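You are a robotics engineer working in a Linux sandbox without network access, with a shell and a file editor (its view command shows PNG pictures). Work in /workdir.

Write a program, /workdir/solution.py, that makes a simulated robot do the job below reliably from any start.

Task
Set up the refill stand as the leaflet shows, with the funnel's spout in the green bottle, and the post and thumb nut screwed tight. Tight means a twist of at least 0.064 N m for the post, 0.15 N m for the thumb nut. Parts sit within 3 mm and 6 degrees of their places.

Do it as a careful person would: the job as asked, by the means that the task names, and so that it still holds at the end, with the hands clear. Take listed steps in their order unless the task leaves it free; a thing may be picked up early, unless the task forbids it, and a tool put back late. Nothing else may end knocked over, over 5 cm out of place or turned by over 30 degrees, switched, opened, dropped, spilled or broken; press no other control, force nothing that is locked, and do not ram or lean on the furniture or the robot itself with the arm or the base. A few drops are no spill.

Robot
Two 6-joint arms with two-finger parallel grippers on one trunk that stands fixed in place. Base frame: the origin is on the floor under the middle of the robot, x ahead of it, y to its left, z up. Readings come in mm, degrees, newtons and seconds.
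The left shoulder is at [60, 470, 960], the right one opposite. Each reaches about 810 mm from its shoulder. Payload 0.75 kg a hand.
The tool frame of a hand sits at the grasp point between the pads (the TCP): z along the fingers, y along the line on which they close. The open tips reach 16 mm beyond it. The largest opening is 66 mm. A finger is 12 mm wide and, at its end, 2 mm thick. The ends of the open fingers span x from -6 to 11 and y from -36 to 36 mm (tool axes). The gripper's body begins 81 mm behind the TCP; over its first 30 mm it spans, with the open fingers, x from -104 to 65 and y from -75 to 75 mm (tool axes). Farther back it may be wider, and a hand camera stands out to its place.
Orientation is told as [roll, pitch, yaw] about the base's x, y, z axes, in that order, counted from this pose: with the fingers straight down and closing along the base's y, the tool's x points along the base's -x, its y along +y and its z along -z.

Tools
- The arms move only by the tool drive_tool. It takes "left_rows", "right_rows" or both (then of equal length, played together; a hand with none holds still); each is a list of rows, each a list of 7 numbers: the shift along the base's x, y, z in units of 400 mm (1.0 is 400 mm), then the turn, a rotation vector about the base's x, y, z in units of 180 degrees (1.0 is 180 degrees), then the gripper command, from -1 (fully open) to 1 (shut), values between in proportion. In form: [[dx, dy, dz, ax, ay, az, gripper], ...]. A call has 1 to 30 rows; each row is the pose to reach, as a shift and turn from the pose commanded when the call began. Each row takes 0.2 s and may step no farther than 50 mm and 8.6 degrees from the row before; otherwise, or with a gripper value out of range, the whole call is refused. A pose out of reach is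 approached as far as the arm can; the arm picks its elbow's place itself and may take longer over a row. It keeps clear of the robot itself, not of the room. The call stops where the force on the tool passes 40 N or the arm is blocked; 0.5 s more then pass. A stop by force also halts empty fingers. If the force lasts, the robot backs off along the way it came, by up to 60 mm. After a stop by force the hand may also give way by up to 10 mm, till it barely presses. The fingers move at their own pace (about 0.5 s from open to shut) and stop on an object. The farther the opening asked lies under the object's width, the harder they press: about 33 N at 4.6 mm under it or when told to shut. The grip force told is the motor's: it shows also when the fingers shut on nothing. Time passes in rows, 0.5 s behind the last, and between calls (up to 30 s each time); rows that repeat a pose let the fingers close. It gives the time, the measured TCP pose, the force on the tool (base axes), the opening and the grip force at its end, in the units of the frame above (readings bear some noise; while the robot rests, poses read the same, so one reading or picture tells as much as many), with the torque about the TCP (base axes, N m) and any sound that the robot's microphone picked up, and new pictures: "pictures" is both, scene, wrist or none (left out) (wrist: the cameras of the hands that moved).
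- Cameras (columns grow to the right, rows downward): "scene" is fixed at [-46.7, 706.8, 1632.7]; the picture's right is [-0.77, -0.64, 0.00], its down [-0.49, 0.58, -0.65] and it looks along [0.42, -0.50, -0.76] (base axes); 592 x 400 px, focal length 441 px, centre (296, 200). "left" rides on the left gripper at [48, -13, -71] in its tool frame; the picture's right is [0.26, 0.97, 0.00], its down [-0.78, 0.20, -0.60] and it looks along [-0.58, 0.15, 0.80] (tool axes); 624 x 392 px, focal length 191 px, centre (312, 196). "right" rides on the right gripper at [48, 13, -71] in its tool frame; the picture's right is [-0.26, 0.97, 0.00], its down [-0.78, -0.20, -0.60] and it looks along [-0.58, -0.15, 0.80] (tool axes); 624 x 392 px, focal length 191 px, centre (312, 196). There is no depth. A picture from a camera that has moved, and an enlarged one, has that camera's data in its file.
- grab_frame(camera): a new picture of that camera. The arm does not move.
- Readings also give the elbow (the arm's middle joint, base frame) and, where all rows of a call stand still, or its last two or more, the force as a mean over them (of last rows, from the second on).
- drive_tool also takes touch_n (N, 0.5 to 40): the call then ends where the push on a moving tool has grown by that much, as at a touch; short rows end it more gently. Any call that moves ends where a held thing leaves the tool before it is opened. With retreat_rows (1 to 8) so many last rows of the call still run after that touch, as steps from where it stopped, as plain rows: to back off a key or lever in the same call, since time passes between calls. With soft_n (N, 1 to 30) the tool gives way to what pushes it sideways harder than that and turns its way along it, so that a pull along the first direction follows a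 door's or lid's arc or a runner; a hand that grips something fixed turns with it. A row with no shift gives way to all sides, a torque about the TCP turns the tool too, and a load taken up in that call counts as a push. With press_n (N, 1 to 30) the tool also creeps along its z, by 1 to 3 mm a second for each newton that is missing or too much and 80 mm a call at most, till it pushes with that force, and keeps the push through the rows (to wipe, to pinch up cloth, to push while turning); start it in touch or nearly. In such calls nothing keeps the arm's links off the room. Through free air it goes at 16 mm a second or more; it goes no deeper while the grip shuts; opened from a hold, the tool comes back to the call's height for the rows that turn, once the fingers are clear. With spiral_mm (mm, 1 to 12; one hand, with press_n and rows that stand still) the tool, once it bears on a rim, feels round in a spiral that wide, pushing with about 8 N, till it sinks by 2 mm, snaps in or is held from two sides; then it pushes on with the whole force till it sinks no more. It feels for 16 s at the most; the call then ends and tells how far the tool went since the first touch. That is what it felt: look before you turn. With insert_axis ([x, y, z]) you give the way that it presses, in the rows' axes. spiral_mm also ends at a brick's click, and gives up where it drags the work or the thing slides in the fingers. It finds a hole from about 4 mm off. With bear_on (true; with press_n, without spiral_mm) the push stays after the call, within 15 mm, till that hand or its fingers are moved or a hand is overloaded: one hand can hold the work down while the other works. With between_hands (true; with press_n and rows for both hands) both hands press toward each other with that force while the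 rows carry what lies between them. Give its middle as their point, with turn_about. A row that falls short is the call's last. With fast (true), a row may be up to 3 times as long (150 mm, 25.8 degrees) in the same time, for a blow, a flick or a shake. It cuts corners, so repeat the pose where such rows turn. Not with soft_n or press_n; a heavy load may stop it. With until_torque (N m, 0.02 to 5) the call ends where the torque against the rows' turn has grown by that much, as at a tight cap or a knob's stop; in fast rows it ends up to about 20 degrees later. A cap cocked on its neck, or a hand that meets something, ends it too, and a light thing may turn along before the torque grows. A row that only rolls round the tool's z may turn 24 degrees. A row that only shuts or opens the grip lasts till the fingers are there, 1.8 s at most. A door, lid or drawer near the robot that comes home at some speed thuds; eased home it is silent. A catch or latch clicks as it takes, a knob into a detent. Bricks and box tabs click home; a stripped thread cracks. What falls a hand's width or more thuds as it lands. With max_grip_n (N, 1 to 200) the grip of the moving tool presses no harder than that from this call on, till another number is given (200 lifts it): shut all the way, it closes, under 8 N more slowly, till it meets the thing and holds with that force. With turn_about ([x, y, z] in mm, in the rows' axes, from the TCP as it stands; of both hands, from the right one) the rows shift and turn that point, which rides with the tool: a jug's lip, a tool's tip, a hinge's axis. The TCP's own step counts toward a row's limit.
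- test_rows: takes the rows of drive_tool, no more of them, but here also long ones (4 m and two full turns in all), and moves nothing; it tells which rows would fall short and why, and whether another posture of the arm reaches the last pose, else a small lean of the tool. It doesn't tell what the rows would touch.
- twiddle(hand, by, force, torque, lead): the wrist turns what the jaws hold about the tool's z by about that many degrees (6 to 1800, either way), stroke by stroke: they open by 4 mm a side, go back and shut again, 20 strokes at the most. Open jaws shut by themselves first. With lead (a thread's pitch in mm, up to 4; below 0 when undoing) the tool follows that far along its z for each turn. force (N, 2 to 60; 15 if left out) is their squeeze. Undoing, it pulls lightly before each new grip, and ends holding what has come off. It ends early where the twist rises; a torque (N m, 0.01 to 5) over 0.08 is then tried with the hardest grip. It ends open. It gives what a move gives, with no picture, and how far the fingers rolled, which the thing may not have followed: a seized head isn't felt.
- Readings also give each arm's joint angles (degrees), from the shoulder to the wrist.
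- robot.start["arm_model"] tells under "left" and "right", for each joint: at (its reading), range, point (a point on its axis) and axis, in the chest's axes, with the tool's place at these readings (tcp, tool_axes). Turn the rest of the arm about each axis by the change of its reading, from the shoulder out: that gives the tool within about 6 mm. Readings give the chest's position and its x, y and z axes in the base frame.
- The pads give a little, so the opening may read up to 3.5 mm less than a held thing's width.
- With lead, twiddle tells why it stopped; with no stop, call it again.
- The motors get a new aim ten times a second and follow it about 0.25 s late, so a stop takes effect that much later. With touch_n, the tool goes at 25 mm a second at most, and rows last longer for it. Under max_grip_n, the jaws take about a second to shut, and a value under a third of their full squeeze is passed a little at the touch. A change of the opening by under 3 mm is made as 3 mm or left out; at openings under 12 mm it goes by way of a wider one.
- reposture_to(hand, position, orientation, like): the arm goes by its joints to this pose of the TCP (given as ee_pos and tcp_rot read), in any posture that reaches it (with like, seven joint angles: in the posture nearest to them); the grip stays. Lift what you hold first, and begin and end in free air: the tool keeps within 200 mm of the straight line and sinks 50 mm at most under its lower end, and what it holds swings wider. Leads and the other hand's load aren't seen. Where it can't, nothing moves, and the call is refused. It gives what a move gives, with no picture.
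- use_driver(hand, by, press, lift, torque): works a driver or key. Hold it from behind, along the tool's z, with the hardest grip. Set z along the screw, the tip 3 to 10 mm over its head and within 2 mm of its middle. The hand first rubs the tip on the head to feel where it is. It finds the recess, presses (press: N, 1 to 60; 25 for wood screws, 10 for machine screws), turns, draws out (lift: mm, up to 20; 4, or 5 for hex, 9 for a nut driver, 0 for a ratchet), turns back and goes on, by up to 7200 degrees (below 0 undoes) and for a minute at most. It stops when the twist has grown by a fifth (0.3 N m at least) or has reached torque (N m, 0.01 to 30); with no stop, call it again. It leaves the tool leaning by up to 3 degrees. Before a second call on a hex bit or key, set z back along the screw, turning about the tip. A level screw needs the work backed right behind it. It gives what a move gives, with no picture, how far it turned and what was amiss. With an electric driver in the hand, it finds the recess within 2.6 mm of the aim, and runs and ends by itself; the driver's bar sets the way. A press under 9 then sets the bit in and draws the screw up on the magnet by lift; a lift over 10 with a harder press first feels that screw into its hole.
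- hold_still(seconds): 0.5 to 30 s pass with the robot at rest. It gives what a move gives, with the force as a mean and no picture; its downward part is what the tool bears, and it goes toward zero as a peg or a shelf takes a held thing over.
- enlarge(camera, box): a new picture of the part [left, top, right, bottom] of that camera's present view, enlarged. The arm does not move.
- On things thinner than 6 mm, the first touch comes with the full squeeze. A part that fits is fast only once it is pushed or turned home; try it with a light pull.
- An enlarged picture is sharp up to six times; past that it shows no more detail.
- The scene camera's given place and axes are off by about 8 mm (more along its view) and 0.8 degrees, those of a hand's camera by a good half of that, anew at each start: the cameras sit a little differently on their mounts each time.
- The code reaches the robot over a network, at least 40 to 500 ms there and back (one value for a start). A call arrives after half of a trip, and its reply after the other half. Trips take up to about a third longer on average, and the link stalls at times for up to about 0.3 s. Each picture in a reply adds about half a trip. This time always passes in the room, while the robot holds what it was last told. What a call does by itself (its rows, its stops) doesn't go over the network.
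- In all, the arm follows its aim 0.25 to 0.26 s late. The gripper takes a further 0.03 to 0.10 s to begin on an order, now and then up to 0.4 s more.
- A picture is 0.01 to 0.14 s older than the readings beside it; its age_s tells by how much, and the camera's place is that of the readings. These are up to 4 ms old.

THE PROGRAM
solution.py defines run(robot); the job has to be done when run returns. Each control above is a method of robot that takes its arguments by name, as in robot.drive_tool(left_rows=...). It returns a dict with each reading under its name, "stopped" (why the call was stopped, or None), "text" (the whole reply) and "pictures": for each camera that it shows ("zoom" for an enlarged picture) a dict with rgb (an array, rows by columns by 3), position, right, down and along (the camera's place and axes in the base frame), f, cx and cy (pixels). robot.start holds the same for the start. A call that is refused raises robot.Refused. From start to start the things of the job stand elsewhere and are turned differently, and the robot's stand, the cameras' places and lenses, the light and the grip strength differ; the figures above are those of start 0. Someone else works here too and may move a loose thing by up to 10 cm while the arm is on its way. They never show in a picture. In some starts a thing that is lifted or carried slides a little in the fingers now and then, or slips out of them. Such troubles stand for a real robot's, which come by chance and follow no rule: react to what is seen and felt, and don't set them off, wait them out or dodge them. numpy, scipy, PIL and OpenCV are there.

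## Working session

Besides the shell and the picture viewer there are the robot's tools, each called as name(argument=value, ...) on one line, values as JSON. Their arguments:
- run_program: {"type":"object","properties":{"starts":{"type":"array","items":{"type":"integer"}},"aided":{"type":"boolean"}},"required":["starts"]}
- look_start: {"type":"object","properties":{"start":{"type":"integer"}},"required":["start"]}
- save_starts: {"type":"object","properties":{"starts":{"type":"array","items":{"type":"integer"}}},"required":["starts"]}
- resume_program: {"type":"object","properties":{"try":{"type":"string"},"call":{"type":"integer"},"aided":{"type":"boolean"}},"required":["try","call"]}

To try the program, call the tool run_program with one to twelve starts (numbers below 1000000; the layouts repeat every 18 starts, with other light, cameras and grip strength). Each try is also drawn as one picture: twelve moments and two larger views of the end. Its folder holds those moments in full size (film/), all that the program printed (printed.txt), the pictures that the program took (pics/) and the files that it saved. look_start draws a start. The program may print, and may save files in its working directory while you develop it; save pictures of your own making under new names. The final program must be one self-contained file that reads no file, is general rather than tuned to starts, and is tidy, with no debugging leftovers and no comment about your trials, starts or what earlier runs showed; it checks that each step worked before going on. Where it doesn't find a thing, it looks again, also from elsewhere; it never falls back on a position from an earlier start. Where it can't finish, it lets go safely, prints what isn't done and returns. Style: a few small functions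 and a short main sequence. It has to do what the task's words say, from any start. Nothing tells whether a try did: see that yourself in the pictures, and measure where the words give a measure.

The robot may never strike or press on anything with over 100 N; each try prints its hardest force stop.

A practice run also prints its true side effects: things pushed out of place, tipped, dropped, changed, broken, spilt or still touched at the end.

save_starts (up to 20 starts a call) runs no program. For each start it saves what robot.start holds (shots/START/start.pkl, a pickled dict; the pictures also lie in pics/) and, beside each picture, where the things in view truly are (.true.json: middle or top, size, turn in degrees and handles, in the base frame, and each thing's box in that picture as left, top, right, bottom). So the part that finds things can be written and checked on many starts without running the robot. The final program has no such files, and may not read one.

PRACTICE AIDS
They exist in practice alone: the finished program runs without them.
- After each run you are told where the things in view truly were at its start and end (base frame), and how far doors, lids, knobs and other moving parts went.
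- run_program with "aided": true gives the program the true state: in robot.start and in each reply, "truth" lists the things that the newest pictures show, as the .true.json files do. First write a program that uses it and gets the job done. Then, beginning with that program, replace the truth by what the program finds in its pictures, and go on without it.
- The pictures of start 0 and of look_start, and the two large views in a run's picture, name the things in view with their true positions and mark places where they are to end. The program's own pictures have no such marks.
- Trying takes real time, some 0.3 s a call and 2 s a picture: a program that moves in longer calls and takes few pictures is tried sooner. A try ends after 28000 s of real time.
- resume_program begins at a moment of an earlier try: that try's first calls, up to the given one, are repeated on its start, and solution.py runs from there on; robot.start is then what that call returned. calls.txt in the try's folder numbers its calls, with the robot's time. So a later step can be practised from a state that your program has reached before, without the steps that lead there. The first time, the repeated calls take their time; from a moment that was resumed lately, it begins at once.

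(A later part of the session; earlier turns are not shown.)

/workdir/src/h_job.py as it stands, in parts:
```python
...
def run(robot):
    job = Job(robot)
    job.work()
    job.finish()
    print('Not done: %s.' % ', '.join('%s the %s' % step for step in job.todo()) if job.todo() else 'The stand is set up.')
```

run_program(starts=[38,40,42,43,44,45,46,47,67,50,51,53], aided=true)

```text
start 38: the program ran to its end; ended at 1019 s after 632 calls; force stops 0; side effects: none; picture: runs/024_start38/film.png
truly, at the start (base frame, mm): stand foot middle [392.0, -19.0, 765.0], turned -180.0 degrees; spacer sleeve middle [480.0, -275.0, 815.0], turned -87.0 degrees; ring arm middle [342.0, -280.0, 771.0], turned 99.0 degrees; bottle cup middle [325.0, 374.0, 768.0], turned -87.0 degrees; refill bottle middle [400.0, 364.0, 802.0], turned -177.0 degrees; funnel middle [472.0, 256.0, 798.0], turned 82.0 degrees; strainer middle [317.0, 188.0, 766.0], turned -34.0 degrees; funnel lid middle [483.0, 159.0, 769.0], turned -29.0 degrees; post middle [476.0, -175.0, 839.0], turned -87.0 degrees; thumb nut middle [316.0, -175.0, 763.0], turned -110.0 degrees; post board middle [413.0, -223.0, 775.0], turned -87.0 degrees; funnel board middle [377.0, 273.0, 781.0], turned -93.0 degrees; crumpled wet wipe middle [644.0, -126.0, 762.0], its own corners [[578.0, -87.0, 778.0], [610.0, -163.0, 753.0], [680.0, -180.0, 770.0], [669.0, -83.0, 753.0]], 54% lying open; refill stand leaflet middle [671.0, 287.0, 883.0], turned -94.0 degrees
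truly, at the end (base frame, mm): stand foot middle [338.0, -71.0, 765.0], turned 174.0 degrees; spacer sleeve middle [389.0, -76.0, 825.0], turned -56.0 degrees; ring arm middle [355.0, 73.0, 769.0], turned 136.0 degrees; bottle cup middle [311.0, -69.0, 772.0], turned 159.0 degrees; refill bottle middle [398.0, -244.0, 802.0], turned -43.0 degrees; funnel middle [472.0, 256.0, 798.0], turned 82.0 degrees; strainer middle [317.0, 188.0, 766.0], turned -34.0 degrees; funnel lid middle [484.0, 159.0, 769.0], turned -29.0 degrees; post middle [388.0, -76.0, 849.0], turned -79.0 degrees; thumb nut middle [316.0, -176.0, 763.0], turned -111.0 degrees; funnel board middle [377.0, 273.0, 781.0], turned -93.0 degrees; post board middle [412.0, -225.0, 775.0], turned -88.0 degrees
Trying again: the left arm was stopped.
Trying again: the ring arm is not where it was.
Trying again: no hand can bring the cup to its place.
Trying again: no hand can bring the cup to its place.
Trying again: no hand can bring the cup to its place.
Trying again: no hand can bring the cup to its place.
Trying again: no hand can bring the cup to its place.
Trying again: no hand can bring the cup to its place.
Trying again: no hand can bring the cup to its place.
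Not done: mount the cup, mount the bottle, mount the ring arm, mount the thumb nut, screw the thumb nut, mount the funnel, mount the strainer, mount the lid, inspect the stand.

start 40: the program ran to its end; ended at 1296 s after 952 calls; force stops 0; side effects: none; picture: runs/024_start40/film.png
truly, at the start (base frame, mm): stand foot middle [462.0, -84.0, 765.0], turned 41.0 degrees; spacer sleeve middle [500.0, -361.0, 815.0], turned -90.0 degrees; ring arm middle [395.0, -384.0, 771.0], turned 100.0 degrees; bottle cup middle [346.0, 281.0, 768.0], turned -90.0 degrees; refill bottle middle [430.0, 270.0, 802.0], turned -113.0 degrees; funnel middle [524.0, 119.0, 771.0], turned -67.0 degrees; strainer middle [337.0, 131.0, 766.0], turned -90.0 degrees; funnel lid middle [400.0, 189.0, 770.0], turned -90.0 degrees; post middle [500.0, -261.0, 839.0], turned -90.0 degrees; thumb nut middle [348.0, -248.0, 763.0], turned 85.0 degrees; funnel board middle [404.0, 189.0, 781.0], turned -90.0 degrees; post board middle [435.0, -307.0, 775.0], turned -90.0 degrees; refill stand leaflet middle [753.0, 172.0, 883.0], turned -90.0 degrees
truly, at the end (base frame, mm): stand foot middle [462.0, -87.0, 765.0], turned 45.0 degrees; spacer sleeve middle [427.0, -123.0, 825.0], turned 40.0 degrees; ring arm middle [469.0, -133.0, 898.0], turned -14.0 degrees; bottle cup middle [482.0, -68.0, 772.0], turned -53.0 degrees; refill bottle middle [482.0, -68.0, 810.0], turned -78.0 degrees; funnel middle [524.0, 119.0, 771.0], turned -67.0 degrees; strainer middle [337.0, 131.0, 766.0], turned -90.0 degrees; funnel lid middle [400.0, 189.0, 770.0], turned -90.0 degrees; post middle [426.0, -123.0, 849.0], turned 104.0 degrees; thumb nut middle [426.0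, -123.0, 925.0], turned 149.0 degrees; post board middle [434.0, -307.0, 775.0], turned -89.0 degrees; funnel board middle [404.0, 189.0, 781.0], turned -90.0 degrees
truly, parts that move: foot talc flip lid turns from 0 (shut) to 150 (open) degrees: -0 at the start, -0 to -0 on the way, -0 at the end
Trying again: the right arm was stopped.
Trying again: the cup cannot be set down as it is held.
Trying again: the cup cannot be set down as it is held.
Trying again: the ring arm is not where it was.
Trying again: the right arm was stopped.
Trying again: the left arm was stopped.
Trying again: the ring arm is not where it was.
Trying again: the ring arm is not where it was.
Trying again: the ring arm is not where it was.
Trying again: the ring arm is not where it was.
Trying again: the ring arm is not where it was.
Trying again: the ring arm is not where it was.
Trying again: the ring arm is not where it was.
Not done: screw the thumb nut, mount the funnel, mount the strainer, mount the lid, inspect the stand.

start 42: the program ran to its end; ended at 1452 s after 913 calls; force stops 0; side effects: none; picture: runs/024_start42/film.png
truly, at the start (base frame, mm): stand foot middle [364.0, -51.0, 765.0], turned 91.0 degrees; spacer sleeve middle [421.0, -344.0, 815.0], turned -81.0 degrees; ring arm middle [302.0, -418.0, 769.0], turned -40.0 degrees; bottle cup middle [280.0, 263.0, 768.0], turned 48.0 degrees; refill bottle middle [501.0, 253.0, 769.0], turned 84.0 degrees; funnel middle [409.0, 163.0, 798.0], turned 128.0 degrees; strainer middle [243.0, 137.0, 766.0], turned 92.0 degrees; funnel lid middle [319.0, 177.0, 770.0], turned -93.0 degrees; post middle [406.0, -245.0, 839.0], turned -81.0 degrees; thumb nut middle [255.0, -247.0, 763.0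], turned 34.0 degrees; funnel board middle [323.0, 177.0, 781.0], turned -93.0 degrees; post board middle [348.0, -299.0, 775.0], turned -81.0 degrees; crumpled wet wipe middle [594.0, -226.0, 762.0], its own corners [[528.0, -187.0, 778.0], [560.0, -263.0, 753.0], [630.0, -280.0, 770.0], [619.0, -183.0, 753.0]], 54% lying open; refill stand leaflet middle [629.0, 109.0, 883.0], turned -98.0 degrees; fresh wet wipe middle [639.0, -341.0, 760.0], its own corners [[564.0, -323.0, 760.0], [564.0, -360.0, 760.0], [714.0, -360.0, 760.0], [714.0, -322.0, 760.0]], 65% lying open; pack of wet wipes middle [640.0, -342.0, 759.0]
truly, at the end (base frame, mm): stand foot middle [346.0, -59.0, 765.0], turned 108.0 degrees; spacer sleeve middle [361.0, -107.0, 825.0], turned -138.0 degrees; ring arm middle [406.0, -105.0, 912.0], turned 3.0 degrees; bottle cup middle [336.0, -33.0, 772.0], turned -53.0 degrees; refill bottle middle [336.0, -33.0, 810.0], turned 9.0 degrees; funnel middle [409.0, 163.0, 798.0], turned 128.0 degrees; strainer middle [243.0, 137.0, 766.0], turned 92.0 degrees; funnel lid middle [319.0, 177.0, 770.0], turned -93.0 degrees; post middle [361.0, -107.0, 849.0], turned 65.0 degrees; thumb nut middle [500.0, -1.0, 764.0], turned -159.0 degrees; post board middle [348.0, -299.0, 775.0], turned -81.0 degrees; funnel board middle [323.0, 177.0, 781.0], turned -93.0 degrees
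Trying again: the right arm was stopped.
Trying again: the right arm was stopped.
Trying again: the thumb nut is not gripped.
Trying again: the thumb nut is not gripped.
Trying again: something is in the way of the right hand.
Trying again: no hand can bring the thumb nut to its place.
Trying again: no hand can bring the thumb nut to its place.
Trying again: no hand can bring the thumb nut to its place.
Trying again: no hand can bring the thumb nut to its place.
Trying again: the left arm was stopped.
Trying again: the thumb nut is not where it was.
Trying again: the thumb nut is not where it was.
Trying again: the thumb nut is not where it was.
Trying again: the thumb nut is not where it was.
Trying again: the thumb nut is not where it was.
Trying again: the thumb nut is not where it was.
Trying again: the thumb nut is not where it was.
Trying again: the thumb nut is not where it was.
Not done: position the foot, mount the thumb nut, screw the thumb nut, mount the funnel, mount the strainer, mount the lid, inspect the stand.

start 43: the program ran to its end; ended at 1077 s after 714 calls; force stops 0; side effects: none; picture: runs/024_start43/film.png
truly, at the start (base frame, mm): stand foot middle [491.0, -38.0, 765.0], turned 31.0 degrees; spacer sleeve middle [558.0, -328.0, 815.0], turned -89.0 degrees; ring arm middle [456.0, -349.0, 771.0], turned -172.0 degrees; bottle cup middle [433.0, 317.0, 768.0], turned 169.0 degrees; refill bottle middle [512.0, 332.0, 802.0], turned 34.0 degrees; funnel middle [561.0, 135.0, 798.0], turned -158.0 degrees; strainer middle [403.0, 114.0, 765.0], turned 91.0 degrees; funnel lid middle [481.0, 231.0, 770.0], turned -86.0 degrees; post middle [556.0, -228.0, 839.0], turned -89.0 degrees; thumb nut middle [392.0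, -178.0, 762.0], turned 5.0 degrees; post board middle [492.0, -274.0, 775.0], turned -89.0 degrees; funnel board middle [485.0, 231.0, 781.0], turned -86.0 degrees
truly, at the end (base frame, mm): stand foot middle [445.0, -84.0, 765.0], turned 52.0 degrees; spacer sleeve middle [482.0, -17.0, 777.0], turned 165.0 degrees; ring arm middle [455.0, -351.0, 771.0], turned -171.0 degrees; bottle cup middle [433.0, 317.0, 768.0], turned 169.0 degrees; refill bottle middle [512.0, 332.0, 802.0], turned 34.0 degrees; funnel middle [600.0, 149.0, 771.0], turned -109.0 degrees; strainer middle [403.0, 114.0, 765.0], turned 91.0 degrees; funnel lid middle [481.0, 231.0, 770.0], turned -86.0 degrees; post middle [414.0, -124.0, 849.0], turned -71.0 degrees; thumb nut middle [391.0, -179.0, 762.0], turned 4.0 degrees; funnel board middle [485.0, 231.0, 781.0], turned -86.0 degrees
truly, parts that move: elbow rub flip lid turns from 0 (shut) to 150 (open) degrees: -0 at the start, -0 to -0 on the way, -0 at the end; hand lotion flip lid turns from 0 (shut) to 150 (open) degrees: -0 at the start, -0 to -0 on the way, -0 at the end; night lotion flip lid turns from 0 (shut) to 150 (open) degrees: -0 at the start, -0 to -0 on the way, -0 at the end
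Trying again: something is in the way of the right hand.
Trying again: the post is not tight.
Trying again: the sleeve is not where it was.
Trying again: something is in the way of the left hand.
Trying again: something is in the way of the left hand.
Trying again: something is in the way of the left hand.
Trying again: something is in the way of the left hand.
Trying again: something is in the way of the left hand.
Trying again: something is in the way of the left hand.
Trying again: something is in the way of the left hand.
Not done: mount the sleeve, mount the cup, mount the bottle, mount the ring arm, mount the thumb nut, screw the thumb nut, mount the funnel, mount the strainer, mount the lid, inspect the stand.

start 44: the program ran to its end; ended at 1004 s after 768 calls; force stops 0; side effects: none; picture: runs/024_start44/film.png
truly, at the start (base frame, mm): stand foot middle [362.0, -123.0, 765.0], turned 131.0 degrees; spacer sleeve middle [414.0, -421.0, 815.0], turned -79.0 degrees; ring arm middle [337.0, -426.0, 771.0], turned 88.0 degrees; bottle cup middle [258.0, 226.0, 768.0], turned -14.0 degrees; refill bottle middle [477.0, 240.0, 769.0], turned 99.0 degrees; funnel middle [486.0, 133.0, 768.0], turned 24.0 degrees; strainer middle [322.0, 61.0, 766.0], turned -80.0 degrees; funnel lid middle [324.0, 148.0, 770.0], turned -80.0 degrees; post middle [396.0, -323.0, 839.0], turned -79.0 degrees; thumb nut middle [413.0, -373.0, 763.0], turned -153.0 degrees; funnel board middle [328.0, 149.0, 781.0], turned -80.0 degrees; post board middle [340.0, -379.0, 775.0], turned -79.0 degrees; refill stand leaflet middle [638.0, 105.0, 883.0], turned -92.0 degrees; crumpled wet wipe middle [594.0, -276.0, 762.0], its own corners [[528.0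, -237.0, 778.0], [560.0, -313.0, 753.0], [630.0, -330.0, 770.0], [619.0, -233.0, 753.0]], 54% lying open; fresh wet wipe middle [639.0, -391.0, 760.0], its own corners [[564.0, -373.0, 760.0], [564.0, -410.0, 760.0], [714.0, -410.0, 760.0], [714.0, -372.0, 760.0]], 65% lying open; pack of wet wipes middle [640.0, -392.0, 759.0]
truly, at the end (base frame, mm): stand foot middle [360.0, -127.0, 765.0], turned 129.0 degrees; spacer sleeve middle [392.0, -166.0, 825.0], turned 38.0 degrees; ring arm middle [364.0, -133.0, 899.0], turned 129.0 degrees; bottle cup middle [343.0, -106.0, 772.0], turned 73.0 degrees; refill bottle middle [344.0, -105.0, 810.0], turned -119.0 degrees; funnel middle [342.0, -107.0, 886.0], turned -27.0 degrees; strainer middle [343.0, -107.0, 928.0], turned 144.0 degrees; funnel lid middle [343.0, -108.0, 946.0], turned 150.0 degrees; post middle [391.0, -167.0, 849.0], turned -128.0 degrees; thumb nut middle [391.0, -167.0, 921.0], turned -61.0 degrees; post board middle [340.0, -379.0, 775.0], turned -79.0 degrees
truly, parts that move: hand lotion flip lid turns from 0 (shut) to 150 (open) degrees: -0 at the start, -0 to -0 on the way, -0 at the end; foot talc flip lid turns from 0 (shut) to 150 (open) degrees: -0 at the start, -0 to -0 on the way, -0 at the end
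The stand is set up.

start 45: the program ran to its end; ended at 1156 s after 797 calls; force stops 0; side effects: none; picture: runs/024_start45/film.png
truly, at the start (base frame, mm): stand foot middle [442.0, 4.0, 765.0], turned 23.0 degrees; spacer sleeve middle [484.0, -263.0, 815.0], turned -80.0 degrees; ring arm middle [402.0, -301.0, 771.0], turned 129.0 degrees; bottle cup middle [319.0, 319.0, 768.0], turned 95.0 degrees; refill bottle middle [497.0, 308.0, 802.0], turned -87.0 degrees; funnel middle [442.0, 223.0, 798.0], turned -155.0 degrees; strainer middle [337.0, 132.0, 766.0], turned -90.0 degrees; funnel lid middle [315.0, 223.0, 770.0], turned -89.0 degrees; post middle [467.0, -165.0, 839.0], turned -80.0 degrees; thumb nut middle [308.0, -268.0, 762.0], turned 180.0 degrees; funnel board middle [385.0, 223.0, 781.0], turned -96.0 degrees; post board middle [410.0, -220.0, 775.0], turned -80.0 degrees; refill stand leaflet middle [677.0, 248.0, 883.0], turned -95.0 degrees; crumpled wet wipe middle [644.0, -176.0, 762.0], its own corners [[578.0, -137.0, 778.0], [610.0, -213.0, 753.0], [680.0, -230.0, 770.0], [669.0, -133.0, 753.0]], 54% lying open; fresh wet wipe middle [689.0, -291.0, 760.0], its own corners [[614.0, -273.0, 760.0], [614.0, -310.0, 760.0], [764.0, -310.0, 760.0], [764.0, -272.0, 760.0]], 65% lying open; pack of wet wipes middle [690.0, -292.0, 759.0]
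truly, at the end (base frame, mm): stand foot middle [379.0, -9.0, 765.0], turned 43.0 degrees; spacer sleeve middle [342.0, -43.0, 825.0], turned 10.0 degrees; ring arm middle [385.0, -36.0, 898.0], turned 9.0 degrees; bottle cup middle [400.0, 10.0, 772.0], turned -21.0 degrees; refill bottle middle [400.0, 9.0, 810.0], turned 60.0 degrees; funnel middle [442.0, 223.0, 798.0], turned -155.0 degrees; strainer middle [337.0, 132.0, 766.0], turned -90.0 degrees; funnel lid middle [315.0, 223.0, 770.0], turned -89.0 degrees; post middle [342.0, -43.0, 849.0], turned -8.0 degrees; thumb nut middle [342.0, -43.0, 928.0], turned 31.0 degrees; funnel board middle [385.0, 223.0, 781.0], turned -96.0 degrees; post board middle [410.0, -221.0, 775.0], turned -81.0 degrees
truly, parts that move: hand lotion flip lid turns from 0 (shut) to 150 (open) degrees: -0 at the start, -0 to -0 on the way, -0 at the end; foot talc flip lid turns from 0 (shut) to 150 (open) degrees: -0 at the start, -0 to -0 on the way, -0 at the end
Trying again: the ring arm is not where it was.
Trying again: the ring arm is not where it was.
Trying again: the ring arm is not where it was.
Trying again: the ring arm is not where it was.
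Trying again: the ring arm is not where it was.
Trying again: the ring arm is not where it was.
Trying again: the ring arm is not where it was.
Trying again: the ring arm is not where it was.
Not done: screw the thumb nut, mount the funnel, mount the strainer, mount the lid, inspect the stand.

start 46: the program ran to its end; ended at 944 s after 790 calls; force stops 0; side effects: none; picture: runs/024_start46/film.png
truly, at the start (base frame, mm): stand foot middle [343.0, -21.0, 765.0], turned 15.0 degrees; spacer sleeve middle [421.0, -332.0, 815.0], turned -87.0 degrees; ring arm middle [345.0, -280.0, 771.0], turned -87.0 degrees; bottle cup middle [249.0, 330.0, 768.0], turned -94.0 degrees; refill bottle middle [352.0, 340.0, 802.0], turned -177.0 degrees; funnel middle [415.0, 158.0, 792.0], turned -30.0 degrees; strainer middle [294.0, 185.0, 766.0], turned -35.0 degrees; funnel lid middle [308.0, 268.0, 770.0], turned -94.0 degrees; post middle [416.0, -232.0, 839.0], turned -87.0 degrees; thumb nut middle [275.0, -214.0, 763.0], turned -10.0 degrees; post board middle [353.0, -280.0, 775.0], turned -87.0 degrees; funnel board middle [312.0, 267.0, 781.0], turned -94.0 degrees; refill stand leaflet middle [597.0, 216.0, 883.0], turned -93.0 degrees; crumpled wet wipe middle [594.0, -176.0, 762.0], its own corners [[528.0, -137.0, 778.0], [560.0, -213.0, 753.0], [630.0, -230.0, 770.0], [619.0, -133.0, 753.0]], 54% lying open; fresh wet wipe middle [640.0, -291.0, 760.0], its own corners [[564.0, -272.0, 760.0], [565.0, -310.0, 760.0], [715.0, -310.0, 760.0], [714.0, -272.0, 760.0]], 65% lying open; pack of wet wipes middle [640.0, -292.0, 759.0]
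truly, at the end (base frame, mm): stand foot middle [332.0, -14.0, 765.0], turned 47.0 degrees; spacer sleeve middle [297.0, -51.0, 825.0], turned 40.0 degrees; ring arm middle [327.0, -19.0, 899.0], turned 47.0 degrees; bottle cup middle [352.0, 6.0, 772.0], turned -50.0 degrees; refill bottle middle [352.0, 5.0, 810.0], turned 153.0 degrees; funnel middle [351.0, 6.0, 886.0], turned -155.0 degrees; strainer middle [351.0, 5.0, 928.0], turned 156.0 degrees; funnel lid middle [351.0, 5.0, 946.0], turned 168.0 degrees; post middle [298.0, -50.0, 849.0], turned 23.0 degrees; thumb nut middle [298.0, -50.0, 921.0], turned 54.0 degrees; funnel board middle [312.0, 267.0, 781.0], turned -94.0 degrees; post board middle [353.0, -280.0, 775.0], turned -87.0 degrees
truly, parts that move: elbow rub flip lid turns from 0 (shut) to 150 (open) degrees: -0 at the start, -0 to -0 on the way, -0 at the end; hand lotion flip lid turns from 0 (shut) to 150 (open) degrees: -0 at the start, -0 to -0 on the way, -0 at the end
The stand is set up.

start 47: the program ran to its end; ended at 1002 s after 783 calls; force stops 0; side effects: none; picture: runs/024_start47/film.png
truly, at the start (base frame, mm): stand foot middle [392.0, -102.0, 765.0], turned 153.0 degrees; spacer sleeve middle [409.0, -439.0, 815.0], turned -89.0 degrees; ring arm middle [287.0, -303.0, 771.0], turned -150.0 degrees; bottle cup middle [286.0, 213.0, 768.0], turned -117.0 degrees; refill bottle middle [412.0, 193.0, 802.0], turned 23.0 degrees; funnel middle [465.0, 121.0, 772.0], turned -82.0 degrees; strainer middle [246.0, 56.0, 766.0], turned -73.0 degrees; funnel lid middle [343.0, 100.0, 770.0], turned 10.0 degrees; post middle [408.0, -339.0, 839.0], turned -89.0 degrees; thumb nut middle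 [456.0, -386.0, 761.0], turned -113.0 degrees; funnel board middle [320.0, 126.0, 781.0], turned -85.0 degrees; post board middle [343.0, -385.0, 775.0], turned -89.0 degrees; refill stand leaflet middle [610.0, 52.0, 883.0], turned -89.0 degrees; crumpled wet wipe middle [594.0, -276.0, 762.0], its own corners [[528.0, -237.0, 778.0], [560.0, -313.0, 753.0], [630.0, -330.0, 770.0], [619.0, -233.0, 753.0]], 54% lying open; fresh wet wipe middle [639.0, -391.0, 760.0], its own corners [[564.0, -373.0, 760.0], [564.0, -410.0, 760.0], [714.0, -410.0, 760.0], [714.0, -372.0, 760.0]], 65% lying open; pack of wet wipes middle [640.0, -392.0, 759.0]
truly, at the end (base frame, mm): stand foot middle [393.0, -113.0, 765.0], turned 146.0 degrees; spacer sleeve middle [434.0, -142.0, 825.0], turned -31.0 degrees; ring arm middle [399.0, -117.0, 899.0], turned 146.0 degrees; bottle cup middle [370.0, -99.0, 772.0], turned -78.0 degrees; refill bottle middle [370.0, -99.0, 810.0], turned 104.0 degrees; funnel middle [370.0, -98.0, 886.0], turned -103.0 degrees; strainer middle [371.0, -99.0, 928.0], turned 148.0 degrees; funnel lid middle [370.0, -99.0, 946.0], turned -25.0 degrees; post middle [434.0, -141.0, 849.0], turned 139.0 degrees; thumb nut middle [434.0, -141.0, 921.0], turned -75.0 degrees; post board middle [343.0, -385.0, 775.0], turned -89.0 degrees
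The stand is set up.

start 67: the program ran to its end; ended at 632 s after 414 calls; force stops 0; side effects: none; picture: runs/024_start67/film.png
truly, at the start (base frame, mm): stand foot middle [477.0, -136.0, 765.0], turned -70.0 degrees; spacer sleeve middle [511.0, -402.0, 815.0], turned -85.0 degrees; ring arm middle [444.0, -447.0, 771.0], turned 101.0 degrees; bottle cup middle [383.0, 210.0, 768.0], turned 119.0 degrees; refill bottle middle [604.0, 197.0, 769.0], turned 103.0 degrees; funnel middle [547.0, 23.0, 798.0], turned 141.0 degrees; strainer middle [456.0, 12.0, 766.0], turned -26.0 degrees; funnel lid middle [476.0, 111.0, 770.0], turned 84.0 degrees; post middle [501.0, -303.0, 839.0], turned -85.0 degrees; thumb nut middle [377.0, -461.0, 761.0], turned -39.0 degrees; funnel board middle [452.0, 121.0, 781.0], turned -89.0 degrees; post board middle [441.0, -354.0, 775.0], turned -85.0 degrees; refill stand leaflet middle [737.0, 95.0, 883.0], turned -97.0 degrees
truly, at the end (base frame, mm): stand foot middle [425.0, -148.0, 765.0], turned -149.0 degrees; spacer sleeve middle [512.0, -406.0, 815.0], turned -86.0 degrees; ring arm middle [445.0, -449.0, 771.0], turned 100.0 degrees; bottle cup middle [383.0, 210.0, 768.0], turned 119.0 degrees; refill bottle middle [604.0, 197.0, 769.0], turned 103.0 degrees; funnel middle [547.0, 23.0, 798.0], turned 141.0 degrees; strainer middle [456.0, 12.0, 766.0], turned -26.0 degrees; funnel lid middle [476.0, 111.0, 770.0], turned 84.0 degrees; post middle [505.0, -307.0, 839.0], turned -86.0 degrees; thumb nut middle [377.0, -461.0, 761.0], turned -40.0 degrees; post board middle [444.0, -356.0, 775.0], turned -86.0 degrees
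Trying again: the foot is not where it was.
Trying again: the foot is not where it was.
Trying again: the foot is not where it was.
Trying again: the foot is not where it was.
Trying again: the foot is not where it was.
Trying again: the foot is not where it was.
Trying again: the foot is not where it was.
Trying again: the foot is not where it was.
Not done: position the foot, mount the post, screw the post, mount the sleeve, mount the cup, mount the bottle, mount the ring arm, mount the thumb nut, screw the thumb nut, mount the funnel, mount the strainer, mount the lid, inspect the stand.

start 50: the program ran to its end; ended at 2447 s after 1728 calls; force stops 0; side effects: none; picture: runs/024_start50/film.png
truly, at the start (base frame, mm): stand foot middle [426.0, -72.0, 765.0], turned -89.0 degrees; spacer sleeve middle [398.0, -397.0, 815.0], turned -94.0 degrees; ring arm middle [327.0, -257.0, 771.0], turned 22.0 degrees; bottle cup middle [266.0, 199.0, 768.0], turned -74.0 degrees; refill bottle middle [412.0, 262.0, 802.0], turned -107.0 degrees; funnel middle [464.0, 108.0, 798.0], turned -170.0 degrees; strainer middle [372.0, 82.0, 766.0], turned 66.0 degrees; funnel lid middle [344.0, 161.0, 770.0], turned -74.0 degrees; post middle [405.0, -298.0, 839.0], turned -94.0 degrees; thumb nut middle [448.0, -320.0, 762.0], turned 169.0 degrees; funnel board middle [347.0, 162.0, 781.0], turned -74.0 degrees; post board middle [337.0, -338.0, 775.0], turned -94.0 degrees; refill stand leaflet middle [626.0, 133.0, 883.0], turned -87.0 degrees; crumpled wet wipe middle [594.0, -226.0, 762.0], its own corners [[528.0, -187.0, 778.0], [560.0, -263.0, 753.0], [630.0, -280.0, 770.0], [619.0, -183.0, 753.0]], 54% lying open
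truly, at the end (base frame, mm): stand foot middle [375.0, -143.0, 765.0], turned 175.0 degrees; spacer sleeve middle [425.0, -148.0, 825.0], turned 75.0 degrees; ring arm middle [382.0, -144.0, 898.0], turned 176.0 degrees; bottle cup middle [348.0, -141.0, 772.0], turned -42.0 degrees; refill bottle middle [348.0, -142.0, 810.0], turned -99.0 degrees; funnel middle [464.0, 108.0, 798.0], turned -170.0 degrees; strainer middle [372.0, 82.0, 766.0], turned 66.0 degrees; funnel lid middle [344.0, 161.0, 770.0], turned -74.0 degrees; post middle [425.0, -147.0, 849.0], turned -10.0 degrees; thumb nut middle [425.0, -147.0, 926.0], turned 134.0 degrees; post board middle [337.0, -338.0, 775.0], turned -94.0 degrees; funnel board middle [347.0, 162.0, 781.0], turned -74.0 degrees
truly, parts that move: elbow rub flip lid turns from 0 (shut) to 150 (open) degrees: -0 at the start, -0 to -0 on the way, -0 at the end; night lotion flip lid turns from 0 (shut) to 150 (open) degrees: -0 at the start, -0 to -0 on the way, -0 at the end
Trying again: the post is not gripped.
Trying again: the post is not gripped.
Trying again: the post is not tight.
Trying again: the post is not tight.
Trying again: the sleeve does not sit right.
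Trying again: the thumb nut does not sit right.
Trying again: the thumb nut is not tight.
Trying again: the thumb nut is not gripped.
Trying again: the thumb nut is not gripped.
Trying again: the thumb nut is not gripped.
Trying again: the thumb nut is not gripped.
Trying again: the thumb nut is not tight.
Trying again: the thumb nut is not tight.
Trying again: the thumb nut is not tight.
Not done: screw the thumb nut, mount the funnel, mount the strainer, mount the lid, inspect the stand.

start 51: the program ran to its end; ended at 1324 s after 1063 calls; force stops 0; side effects: none; picture: runs/024_start51/film.png
truly, at the start (base frame, mm): stand foot middle [389.0, 40.0, 765.0], turned 19.0 degrees; spacer sleeve middle [420.0, -274.0, 815.0], turned -82.0 degrees; ring arm middle [359.0, -191.0, 771.0], turned -82.0 degrees; bottle cup middle [300.0, 332.0, 768.0], turned -98.0 degrees; refill bottle middle [424.0, 348.0, 802.0], turned 23.0 degrees; funnel middle [469.0, 206.0, 771.0], turned 119.0 degrees; strainer middle [282.0, 165.0, 766.0], turned -76.0 degrees; funnel lid middle [380.0, 267.0, 770.0], turned -102.0 degrees; post middle [406.0, -175.0, 839.0], turned -82.0 degrees; thumb nut middle [359.0, -294.0, 763.0], turned -44.0 degrees; funnel board middle [359.0, 264.0, 781.0], turned -98.0 degrees; post board middle [348.0, -228.0, 775.0], turned -82.0 degrees; refill stand leaflet middle [645.0, 198.0, 883.0], turned -93.0 degrees; crumpled wet wipe middle [594.0, -126.0, 762.0], its own corners [[528.0, -87.0, 778.0], [560.0, -163.0, 753.0], [630.0, -180.0, 770.0], [619.0, -83.0, 753.0]], 54% lying open
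truly, at the end (base frame, mm): stand foot middle [350.0, -9.0, 765.0], turned 45.0 degrees; spacer sleeve middle [315.0, -44.0, 825.0], turned -144.0 degrees; ring arm middle [346.0, -14.0, 899.0], turned 43.0 degrees; bottle cup middle [370.0, 11.0, 772.0], turned -59.0 degrees; refill bottle middle [369.0, 12.0, 810.0], turned -166.0 degrees; funnel middle [372.0, 9.0, 886.0], turned 43.0 degrees; strainer middle [372.0, 9.0, 928.0], turned 167.0 degrees; funnel lid middle [372.0, 8.0, 946.0], turned 1.0 degrees; thumb nut middle [315.0, -44.0, 921.0], turned 43.0 degrees; funnel board middle [359.0, 265.0, 781.0], turned -98.0 degrees; post board middle [348.0, -228.0, 775.0], turned -82.0 degrees; dish cloth middle [543.0, -542.0, 751.0], its own corners [[448.0, -443.0, 751.0], [443.0, -631.0, 751.0], [631.0, -638.0, 751.0], [637.0, -450.0, 751.0]], 100% lying open
truly, parts that move: hand lotion flip lid turns from 0 (shut) to 150 (open) degrees: -0 at the start, -0 to -0 on the way, -0 at the end; foot talc flip lid turns from 0 (shut) to 150 (open) degrees: -0 at the start, -0 to -0 on the way, -0 at the end; spray bottle trigger turns from 0 (shut) to 20 (open) degrees: -0 at the start, -0 to -0 on the way, -0 at the end
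Trying again: the cup is not where it was.
Trying again: the thumb nut is not tight.
Trying again: the thumb nut is not tight.
The stand is set up.

start 53: the program ran to its end; ended at 1581 s after 941 calls; force stops 0; side effects: none; picture: runs/024_start53/film.png
truly, at the start (base frame, mm): stand foot middle [436.0, -14.0, 765.0], turned -23.0 degrees; spacer sleeve middle [448.0, -311.0, 815.0], turned -99.0 degrees; ring arm middle [315.0, -341.0, 770.0], turned -29.0 degrees; bottle cup middle [323.0, 316.0, 768.0], turned 81.0 degrees; refill bottle middle [460.0, 305.0, 802.0], turned -105.0 degrees; funnel middle [507.0, 165.0, 770.0], turned -106.0 degrees; strainer middle [352.0, 115.0, 766.0], turned 110.0 degrees; funnel lid middle [378.0, 225.0, 770.0], turned -88.0 degrees; post middle [464.0, -213.0, 839.0], turned -99.0 degrees; thumb nut middle [512.0, -189.0, 762.0], turned -86.0 degrees; post board middle [392.0, -247.0, 775.0], turned -99.0 degrees; funnel board middle [382.0, 225.0, 781.0], turned -88.0 degrees; crumpled wet wipe middle [644.0, -176.0, 762.0], its own corners [[578.0, -137.0, 778.0], [610.0, -213.0, 753.0], [680.0, -230.0, 770.0], [669.0, -133.0, 753.0]], 54% lying open; refill stand leaflet middle [692.0, 123.0, 883.0], turned -91.0 degrees; fresh wet wipe middle [689.0, -291.0, 760.0], its own corners [[614.0, -273.0, 760.0], [614.0, -310.0, 760.0], [764.0, -310.0, 760.0], [764.0, -272.0, 760.0]], 65% lying open; pack of wet wipes middle [690.0, -292.0, 759.0]
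truly, at the end (base frame, mm): stand foot middle [405.0, -14.0, 765.0], turned 48.0 degrees; spacer sleeve middle [371.0, -51.0, 825.0], turned 11.0 degrees; ring arm middle [415.0, -44.0, 912.0], turned 9.0 degrees; bottle cup middle [423.0, 7.0, 772.0], turned -91.0 degrees; refill bottle middle [423.0, 7.0, 810.0], turned -138.0 degrees; funnel middle [507.0, 165.0, 770.0], turned -106.0 degrees; strainer middle [352.0, 115.0, 766.0], turned 110.0 degrees; funnel lid middle [378.0, 225.0, 770.0], turned -88.0 degrees; post middle [372.0, -51.0, 849.0], turned -26.0 degrees; thumb nut middle [512.0, -189.0, 762.0], turned -86.0 degrees; post board middle [392.0, -247.0, 775.0], turned -99.0 degrees; funnel board middle [382.0, 225.0, 781.0], turned -88.0 degrees
truly, parts that move: night lotion flip lid turns from 0 (shut) to 150 (open) degrees: -0 at the start, -0 to -0 on the way, -0 at the end
Trying again: the foot is not where it was.
Trying again: the left arm was stopped.
Trying again: no hand can bring the thumb nut to its place.
Trying again: the thumb nut is not where it was.
Trying again: the ring arm is not where it was.
Trying again: the ring arm is not where it was.
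Trying again: the ring arm is not where it was.
Trying again: the ring arm is not where it was.
Trying again: the ring arm is not where it was.
Trying again: the ring arm is not where it was.
Trying again: the ring arm is not where it was.
Trying again: the ring arm is not where it was.
Not done: screw the thumb nut, mount the funnel, mount the strainer, mount the lid, inspect the stand.
```

```bash
cd /workdir; cat tools/lg.py tools/looks.py tools/crop.py; python3 tools/lg.py 024:38 0 700 '!look |shove' | cut -c1-220 | head -120
```

```text
import sys,glob,re
d=glob.glob('/workdir/runs/%s*'%sys.argv[1].replace(':','_start'))
d=[x for x in d if ':' not in sys.argv[1] or x.endswith('_start'+sys.argv[1].split(':')[1])][0]
a,b=(int(v) for v in (sys.argv[2:4] or (0,99999)));pat=sys.argv[4] if len(sys.argv)>4 else '.';neg=pat.startswith('!')
for l in open(d+'/log.txt'):
    m=re.match(r'\[(\d+) \d+s \d+r\] *(.*)',l)
    if m and a<=int(m[1])<=b and bool(re.search(pat.lstrip('!'),m[2]))!=neg:
        t=re.sub(r'np\.\w+\(([^)]*)\)',r'\1',m[2]);t=re.sub(r'(\d\.\d\d)\d+',r'\1',t);t=re.sub(r'(\d\d\.\d)\d',r'\1',t);t=re.sub(r' +',' ',t).replace('[ ','[').replace(' ]',']').replace('.0,',',').replace('.0]',']').replace(':0.',':.')
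        print(m[1],t[:190])
import sys;sys.path.insert(0,'/workdir')
from dev import *
# usage: looks.py rundir call[:which] ...   (which: w wide, z zoom)
run=sys.argv[1];ims=[]
for a in sys.argv[2:]:
    n,_,w=a.partition(':');B,pics,d=load_look(run,int(n))
    for p in ([pics[0]] if w=='w' else pics[1:] if w=='z' else pics):
        im=draw(p,B.camera(p)[0],B.world(),1);cv2.putText(im,n,(5,20),0,.7,(255,255,255),2);ims.append(im)
if len(ims)>4: ims=[cv2.resize(i,None,fx=.8,fy=.8,interpolation=cv2.INTER_AREA) for i in ims]
save('/workdir/v/a.png',ims,2 if len(ims)<=4 else 3)
import sys;sys.path.insert(0,'/workdir')
from dev import *
# crop.py name radius run:call ...  -> raw|overlay crops of the zoom picture round a thing
name,rad=sys.argv[1],float(sys.argv[2]);ims=[]
for a in sys.argv[3:]:
    run,n=a.rsplit(':',1);B,pics,d=load_look(run,int(n));p=pics[-1];cam=B.camera(p)[0]
    l=apply(inv(cam),middle(B,name));uv=p.pixels(l);h=p.f*rad/l[2];sc=190/h
    M=np.array([[sc,0,200-sc*uv[0]],[0,sc,190-sc*uv[1]]]);im=cv2.warpAffine(p.rgb,M,(400,380),flags=cv2.INTER_CUBIC)
    im=(255*(im/255.)**.7).astype(np.uint8)
    e,_=visible_edges(p,cam,name,B.world())
    for u,o in zip(p.pixels(apply(inv(cam)@B[name],e[::2,:3])),e[::2,9]):
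        cv2.circle(im,tuple(((M@np.r_[u,1])*16).round().astype(int).tolist()),10,(255,0,255) if o else (0,255,255),-1,cv2.LINE_AA,4)
    ims.append(im)
save('/workdir/v/a.png',ims,3)
0 STEP survey table
19 find funnel board [0.57 0.56 0.52 0.51] 0.70
38 find post board [0.54 0.53 0.52 0.51] 0.79
38 find foot [0.67 0.57 0.56 0.55] 0.77
38 find leaflet [0.7 0.69 0.66 0.66] 0.77
38 find cup [0.84 0.8 0.78 0.46] 0.79
38 find bottle [0.75 0.75 0.74 0.71] 0.77
38 find strainer [0.84 0.84 0.84 0.54] 0.76
38 hint funnel 0.35
38 find funnel [0.61 0.59 0.41 0.4] 0.68
38 find lid [0.43 0.42 0.38 0.37] 0.66
38 hint post 0.60
38 find post [0.53 0.52 0.52 0.5] 0.60
38 find sleeve [0.73 0.73 0.73 0.7] 0.80
38 find ring arm [0.79 0.72 0.7 0.5] 0.77
38 find thumb nut [0.7 0.27 0.27 0.27] 0.75
38 funnel board err [-13.8 -2.94 -0.39] tilt 0.8/0 yaw -93.1/-93.0 [377, 273, 781] @ 38
38 post board err [5.23 -1.99 0.86] tilt 0.3/0 yaw -87.5/-87.0 [413, -223, 775] @ 38
38 foot err [7.12 0.7 -0.46] tilt 0.2/0 yaw -179.8/-180.0 [392, -19, 765] @ 38
38 cup err [-12.9 -1.91 -0.97] tilt 1.8/0 yaw -8.5/-87.0 [325, 374, 768] @ 38
38 bottle err [-13.9 -3.54 -1.25] tilt 0.1/0 yaw 3.5/-177.0 [400, 364, 802] @ 38
38 strainer err [-15.4 -1.64 0.95] tilt 0.6/0 yaw 6.2/-34.0 [317, 188, 766] @ 38
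38 funnel err [-14.5 -4.05 -0.65] tilt 1.3/0 yaw 2.0/82.0 [472, 256, 798] @ 38
38 lid err [-15.2 -3.03 -2.43] tilt 12.7/13 yaw -4.2/-29.0 [483, 159, 769] @ 38
38 post err [6.68 -3.06 0.57] tilt 1.9/0 yaw -87.5/-87.0 [476, -175, 839] @ 38
38 sleeve err [5.44 -2.68 0.03] tilt 0.4/0 yaw 4.3/-87.0 [480, -275, 815] @ 38
38 ring arm err [4.85 -1.96 0.03] tilt 1.7/0 yaw 99.5/99.0 [342, -280, 771] @ 38
38 thumb nut err [5.39 -1.09 0.35] tilt 2.7/0 yaw -13.4/-110.0 [316, -175, 763] @ 38
39 CHECKPOINT survey table 39
39 STEP position foot
50 again foot 0.62
66 pushed 14 65 66.1 [342.0 -4.6 749.4] 171.4
69 seen [335.5 -8.7 749.4] 171.2
77 again foot 0.80
92 pushed 8 36 35.5 [320.4 -36.9 749.3] -177.8
95 seen [318.1 -34.9 749.1] -178.2
113 pushed 4 36 33.3 [319.1 -67.7 749] -178.3
116 seen [324.0 -63.5 749.] -179.9
116 awkward 0.00
116 foot err [-11.9 -2.59 -0.85] tilt 0.3/0 yaw -179.9/-180.0 [336, -61, 765] @ 116
117 CHECKPOINT position foot 117
117 STEP mount post
117 sits post [-110.4 114.1 -11.9] 0.53 93.7
117 plan post (5.63, 'right') 0.00 12 None
134 in hand [-0.01 0.31 140.6] [0.01 -0. -1.] 11.3
134 place 2.94
138 again foot 0.83
145 lined up 0.58 [0.08 -0.16 11.6] 0.64
146 down [-5.44 -7.11 9.02] [1.9, 5, 14]
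147 down [-4.72 -6.51 9.45] [4.4, 4.6, 8.7]
150 seen [-1.33 -1.68 10.6] 0.37
155 lined up 0.54 [-0.28 -0.43 13.4] 0.02
156 down [-1.73 -1.85 5.65] [0.7, 0.2, 0.1]
157 down [-2.47 -1.96 0.56] [2.5, 3.4, 6.1]
158 down [-3.09 -2.9 0.57] [4.3, 4.9, 1.3]
161 seen [-0.32 0.02 0.54] 0.29
167 sits post [-0.52 0.36 -0.96] 0.45 125.3
167 post err [8.38 -2.42 -0.74] tilt 0.6/0 yaw -54.4/-59.0 [387, -61, 853] @ 167
167 foot err [8.28 -1.55 -0.19] tilt 0.7/0 yaw -179.7/-180.0 [337, -61, 765] @ 167
168 CHECKPOINT mount post 168
168 STEP screw post
187 regrip 1.65 [-0.52 0.22 3.46]
190 stroke True 149.8 [-0.9 -0.55 -0.] [0.01, 0.11, 0.01]
199 regrip 2.01 [-0.44 0.2 2.53]
202 stroke True 150.2 [0.13 -4.97 -0.] [0.08, 0.14, 0.01]
211 regrip 2.12 [-0.37 0.17 1.7]
214 stroke True 150.2 [0.33 -5.66 -0.] [0.07, 0.17, 0.04]
223 regrip 0.81 [-0.32 0.15 0.76]
226 stroke False 22.5 [0.27 -5.66 -0.] [0.28, -0.09, -0.09]
235 regrip 0.90 [-0.35 0.14 0.41]
255 twist [0.07 0.13 0.1 0.08 0.1 0.12 0.08 0.09 0.1]
260 sits post [-0.3 0.02 0.03] 0.31 0.00
260 post err [8.56 -2.11 -0.35] tilt 0.4/0 yaw 177.2/-77.0 [387, -68, 849] @ 260
260 foot err [8.97 -1.47 -0.86] tilt 0.7/0 yaw 177.2/177.0 [337, -66, 765] @ 260
261 CHECKPOINT screw post 261
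261 STEP mount sleeve
261 sits sleeve [-104.3 202.9 -10.7] 0.22 -174.0
261 plan sleeve (6.39, 'right') 10.0 22 None
281 in hand [18.2 1.7 111.1] [-0.15 -0.02 -0.99] 20.8
281 place 3.00
297 lined up 0.81 [0.04 -0.45 170.6] 0.40
298 down [1.06 1.81 155.6] [4.9, 5.6, 1.6]
299 down [0.74 0.62 144.3] [1.6, 1.2, 1.8]
300 down [0.35 1.55 128.6] [3.6, 4.6, 1.8]
301 down [1.07 2. 111.6] [2.7, 2.9, 2.2]
302 down [0.49 0.71 99.9] [0.7, 0.4, 0.7]
303 down [1.18 1.6 86.] [1.5, 3.1, 1.9]
304 down [1.36 1.1 77] [2.3, 1.1, 1.4]
305 down [1.08 0.39 67.1] [0.7, 1.4, 1.4]
306 down [0.6 -0.5 56.7] [2.1, 3.6, 3]
307 down [-0.48 -2.07 47.1] [2.7, 4.9, 3.7]
308 down [-1.01 -2.82 34.3] [6.9, 8.7, 2.8]
309 down [-1.82 -3.13 21] [7.7, 10.6, 3.1]
310 down [-3.39 -4.72 11] [9.6, 11.5, 3.2]
311 down [-5.99 -2.15 2.02] [9.2, 9.8, 4.4]
312 down [-7.8 -1.67 3.69] [9.7, 11.3, 0.9]
315 again foot 0.79
315 seen [-0.38 0.88 1.71] 1.65
321 sits sleeve [-0.67 -0.49 0.34] 0.38 -148.4
321 sleeve err [8.7 -0.04 -0.19] tilt 0.8/0 yaw 25.8/-53.0 [388, -76, 825] @ 321
321 foot err [9.03 -0.2 -1.] tilt 0.7/0 yaw 174.3/174.0 [338, -71, 765] @ 321
322 CHECKPOINT mount sleeve 322
322 STEP mount cup
322 sits cup [47.7 -439.3 -3.23] 1.91 177.7
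322 plan cup (18, 'left') 10.0 58 None
339 STOPPED drive_tool stopped in row 5 (left hand): the held thing left the tool; the commanded pose is now the measured one
339 TROUBLE the left arm was stopped None
340 CHECKPOINT trouble 340
353 review cup {funnelB:.84 cup:.84 bottle:.71 strainer:.77 funnel:.59}
353 cup err [-10.1 -1.15 -1.02] tilt 3.3/0 yaw 0.0/-89.0 [326, 371, 768] @ 353
353 STEP mount cup
353 sits cup [46.5 -435.2 -3.19] 2.65 -174.2
353 plan cup (19.4, 'left') 20.0 58 None
368 in hand [9.45 0.11 24.] [-0.34 -0. -0.94] 56.6
368 place 11.0
376 again foot 0.78
382 lined up 0.27 [-0. 0.1 8.38] 1.44
383 down [-1.58 1.07 4.73] [-2.9, 7, 9.3]
384 down [-1.23 1.06 2.22] [-3.4, 7.5, 14.5]
385 down [-1.39 1.16 2.18] [-2.6, 6.2, 14]
```

```bash
cd /workdir && python3 tools/lg.py 024:38 386 700 '!CHECK|down|lined|place|again' | cut -c1-200 | head -48; python3 tools/lg.py 024:38 330 340 | cut -c1-200
```

```text
388 look left {postB:.43 foot:.79 cup:.85 sleeve:.84 ringarm:.01 thumbnut:.00}
388 seen [-1.62 1.65 2.74] 5.85
392 look left {postB:.44 foot:.78 cup:.84 sleeve:.83 ringarm:.01 thumbnut:.03}
404 look left {postB:.39 foot:.80 cup:.82 sleeve:.84 ringarm:.09 thumbnut:.01}
404 seen [0.13 0.53 0.01] 0.66
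410 look left {postB:.42 foot:.83 cup:.84 sleeve:.83 ringarm:.09 thumbnut:.11}
410 sits cup [0.24 0.53 0.17] 0.61 72.7
410 cup err [-14.4 -1.13 -0.76] tilt 0.7/0 yaw -113.6/160.0 [311, -69, 772] @ 410
410 foot err [-13.2 -1.84 -1.] tilt 0.6/0 yaw 173.6/174.0 [338, -71, 765] @ 410
411 STEP mount bottle
411 sits bottle [-433.6 -87.2 -5.96] 0.63 117.9
411 plan bottle (6.50, 'left') 10.0 38 None
417 look left {funnelB:.82 postB:.69 foot:.69 cup:.63 bottle:.76 strainer:.69 post:.71 sleeve:.83 thumbnut:.41}
424 look left {funnelB:.80 postB:.71 foot:.66 cup:.62 bottle:.78 strainer:.77 post:.61 sleeve:.83 thumbnut:.45}
431 look left {funnelB:.85 foot:.63 cup:.65 bottle:.78 strainer:.75 funnel:.74 post:.55 sleeve:.70 thumbnut:.43}
431 in hand [15.0 -0.87 75.1] [-0.17 0.01 -0.99] 37.1
435 look left {postB:.59 foot:.81 cup:.83 bottle:.81 sleeve:.83}
439 look left {postB:.49 foot:.82 cup:.83 bottle:.81 sleeve:.83}
445 look left {postB:.51 foot:.74 cup:.73 bottle:.77 sleeve:.80}
445 seen [-0.25 0.13 -1.1] 0.90
451 look left {postB:.37 foot:.78 cup:.73 bottle:.75 sleeve:.84 ringarm:.11 thumbnut:.02}
451 sits bottle [-0.2 0.14 -0.72] 0.59 175.8
451 bottle err [-13.1 -2.93 -1.41] tilt 0.7/0 yaw 61.6/-120.0 [311, -68, 810] @ 451
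451 foot err [-12.0 -2.91 -0.97] tilt 0.7/0 yaw 173.5/174.0 [338, -71, 765] @ 451
452 STEP mount ring arm
452 sits ring arm [-9.76 245.9 -126.1] 1.07 -74.1
452 plan ring arm (5.53, 'right') 0.00 28 None
458 look right {funnelB:.40 postB:.79 foot:.21 cup:.23 bottle:.22 strainer:.14 sleeve:.42 ringarm:.80 thumbnut:.77}
462 look right {funnelB:.42 postB:.82 foot:.27 cup:.23 bottle:.07 strainer:.24 sleeve:.40 ringarm:.81 thumbnut:.79}
469 look right {funnelB:.34 postB:.81 foot:.26 cup:.24 bottle:.16 strainer:.18 ringarm:.80 thumbnut:.73}
469 in hand [2.54 -0.02 28.3] [0. -0. -1.] 26.5
473 look right {funnelB:.39 postB:.83 foot:.72 strainer:.30 funnel:.30 lid:.15 post:.34 sleeve:.32 ringarm:.80 thumbnut:.77}
477 look right {funnelB:.38 postB:.84 foot:.72 strainer:.34 lid:.15 post:.32 sleeve:.37 ringarm:.81 thumbnut:.75}
486 look right {funnelB:.48 postB:.86 foot:.67 bottle:.30 strainer:.28 post:.32 sleeve:.54 ringarm:.38 thumbnut:.76}
486 seen [-3.3 -3.13 -2.97] 16.8
492 look right {funnelB:.39 postB:.83 foot:.62 cup:.16 bottle:.25 strainer:.33 lid:.23 post:.20 sleeve:.50 ringarm:.27 thumbnut:.80}
492 TROUBLE the ring arm is not where it was ring arm
506 review ring arm {funnelB:.43 postB:.80 foot:.43 cup:.14 bottle:.21 strainer:.36 funnel:.23 lid:.27 post:.31 sleeve:.26 ringarm:.26 thumbnut:.69}
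506 hint foot 0.51
506 find foot [0.55 0.53 0.48 0.48] 0.77
506 hint funnel board 0.75
506 find funnel board [] 0.75
506 hint lid 0.49
506 find lid [0.45 0.44 0.42 0.41] 0.69
506 hint strainer 0.42
506 find strainer [0.7 0.63 0.59 0.57] 0.78
506 hint funnel 0.72
506 hint funnel 0.42
333 look left {funnelB:.85 cup:.84 bottle:.73}
339 STOPPED drive_tool stopped in row 5 (left hand): the held thing left the tool; the commanded pose is now the measured one
339 TROUBLE the left arm was stopped None
340 CHECKPOINT trouble 340
```

```bash
cd /workdir && cat > tools/tr.py <<'EOF'
import sys,subprocess
# tr.py run nbefore maxtroubles [skip]
out=subprocess.run(['python3','/workdir/tools/lg.py',sys.argv[1],'0','99999','!CHECK|hint|^place'],capture_output=True,text=True).stdout.split('\n')
nb,mx=int(sys.argv[2]),int(sys.argv[3]);sk=int(sys.argv[4]) if len(sys.argv)>4 else 0;last=-1;k=0
for i,l in enumerate(out):
    if 'TROUBLE' in l:
        k+=1
        if k<=sk: continue
        if k>mx+sk: break
        a=max(last+1,i-nb)
        if a>last+1: print('...')
        print('\n'.join(x[:170] for x in out[a:i+1]));last=i
EOF
python3 tools/tr.py 024:40 9 5; python3 tools/lg.py 024:40 0 38 'err' | head -3
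```

```text
...
40 foot err [-2.93 -1.53 -0.53] tilt 0.5/0 yaw 40.9/41.0 [462, -84, 765] @ 40
41 STEP mount post
41 sits post [-37.5 -160.4 -13.5] 2.03 -130.9
41 plan post (5.62, 'right') 0.00 12 None
46 look right {funnelB:.71 postB:.71 foot:.51 post:.71 sleeve:.82}
51 look right {funnelB:.60 postB:.73 foot:.51 post:.73 sleeve:.82}
59 look right {funnelB:.70 postB:.70 foot:.50 funnel:.63 lid:.70 post:.75 sleeve:.83}
59 in hand [-0.24 -1.14 145] [-0. 0. -1.] 11.1
60 STOPPED drive_tool stopped in row 12 (right hand): the held thing left the tool; the commanded pose is now the measured one
60 TROUBLE the right arm was stopped None
...
304 sleeve err [-4.67 2.04 -2.02] tilt 0.4/0 yaw 130.7/41.0 [425, -122, 825] @ 304
304 foot err [-4.73 3.48 -0.45] tilt 0.2/0 yaw 45.2/45.0 [460, -87, 765] @ 304
305 STEP mount cup
305 sits cup [152.6 342.2 -2.04] 2.12 -49.6
305 plan cup (25.5, 'left') 45.0 58 None
310 look left {funnelB:.81 cup:.81 bottle:.76 lid:.75}
315 look left {funnelB:.80 cup:.81 bottle:.77 lid:.80}
322 look left {funnelB:.85 cup:.85 bottle:.75}
322 in hand [13.8 0.36 18.9] [-0.71 -0.01 -0.7] 56.3
322 TROUBLE the cup cannot be set down as it is held None
326 cup err [-8.17 4.34 0.98] tilt 1.4/1 yaw -1.4/-89.0 [345, 283, 798] @ 326
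326 STEP mount cup
326 TROUBLE the cup cannot be set down as it is held None
...
531 lined up 0.46 [0.01 0.29 19.7] 1.63
532 down [3.91 1.8 9.95] [-6.7, -4.5, 9.3]
533 down [8.34 2.95 2.25] [-1.5, 1.2, 6.5]
534 down [8.14 3.34 -5.35] [3.8, 5.5, 1.6]
537 look right {funnelB:.82 postB:.85 foot:.83 strainer:.68 funnel:.28 sleeve:.82 ringarm:.53 post:.79}
537 again ring arm 0.65
537 seen [-1.91 0.58 0.88] 0.70
543 look right {funnelB:.68 postB:.85 foot:.78 cup:.81 bottle:.49 strainer:.49 funnel:.53 sleeve:.82 ringarm:.39 post:.76}
543 again ring arm 0.41
543 TROUBLE the ring arm is not where it was ring arm
...
557 sits ring arm [-2.37 0.95 -0.5] 5.22 12.3
557 ring arm err [-4.99 4.27 -3.89] tilt 5.1/2 yaw 57.8/60.0 [448, -84, 898] @ 557
557 foot err [-4.55 6.76 -0.34] tilt 0.2/0 yaw 45.4/45.0 [461, -87, 765] @ 557
558 STEP mount thumb nut
558 sits thumb nut [-146.3 -34.1 -164.9] 0.73 -52.0
558 plan thumb nut (11.9, 'right') 0.00 28 None
563 look right {postB:.84 foot:.79 sleeve:.82 thumbnut:.74}
568 look right {postB:.84 foot:.18 thumbnut:.75}
572 STOPPED drive_tool stopped in row 5 (right hand): the held thing left the tool; the commanded pose is now the measured one
572 TROUBLE the right arm was stopped None
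```

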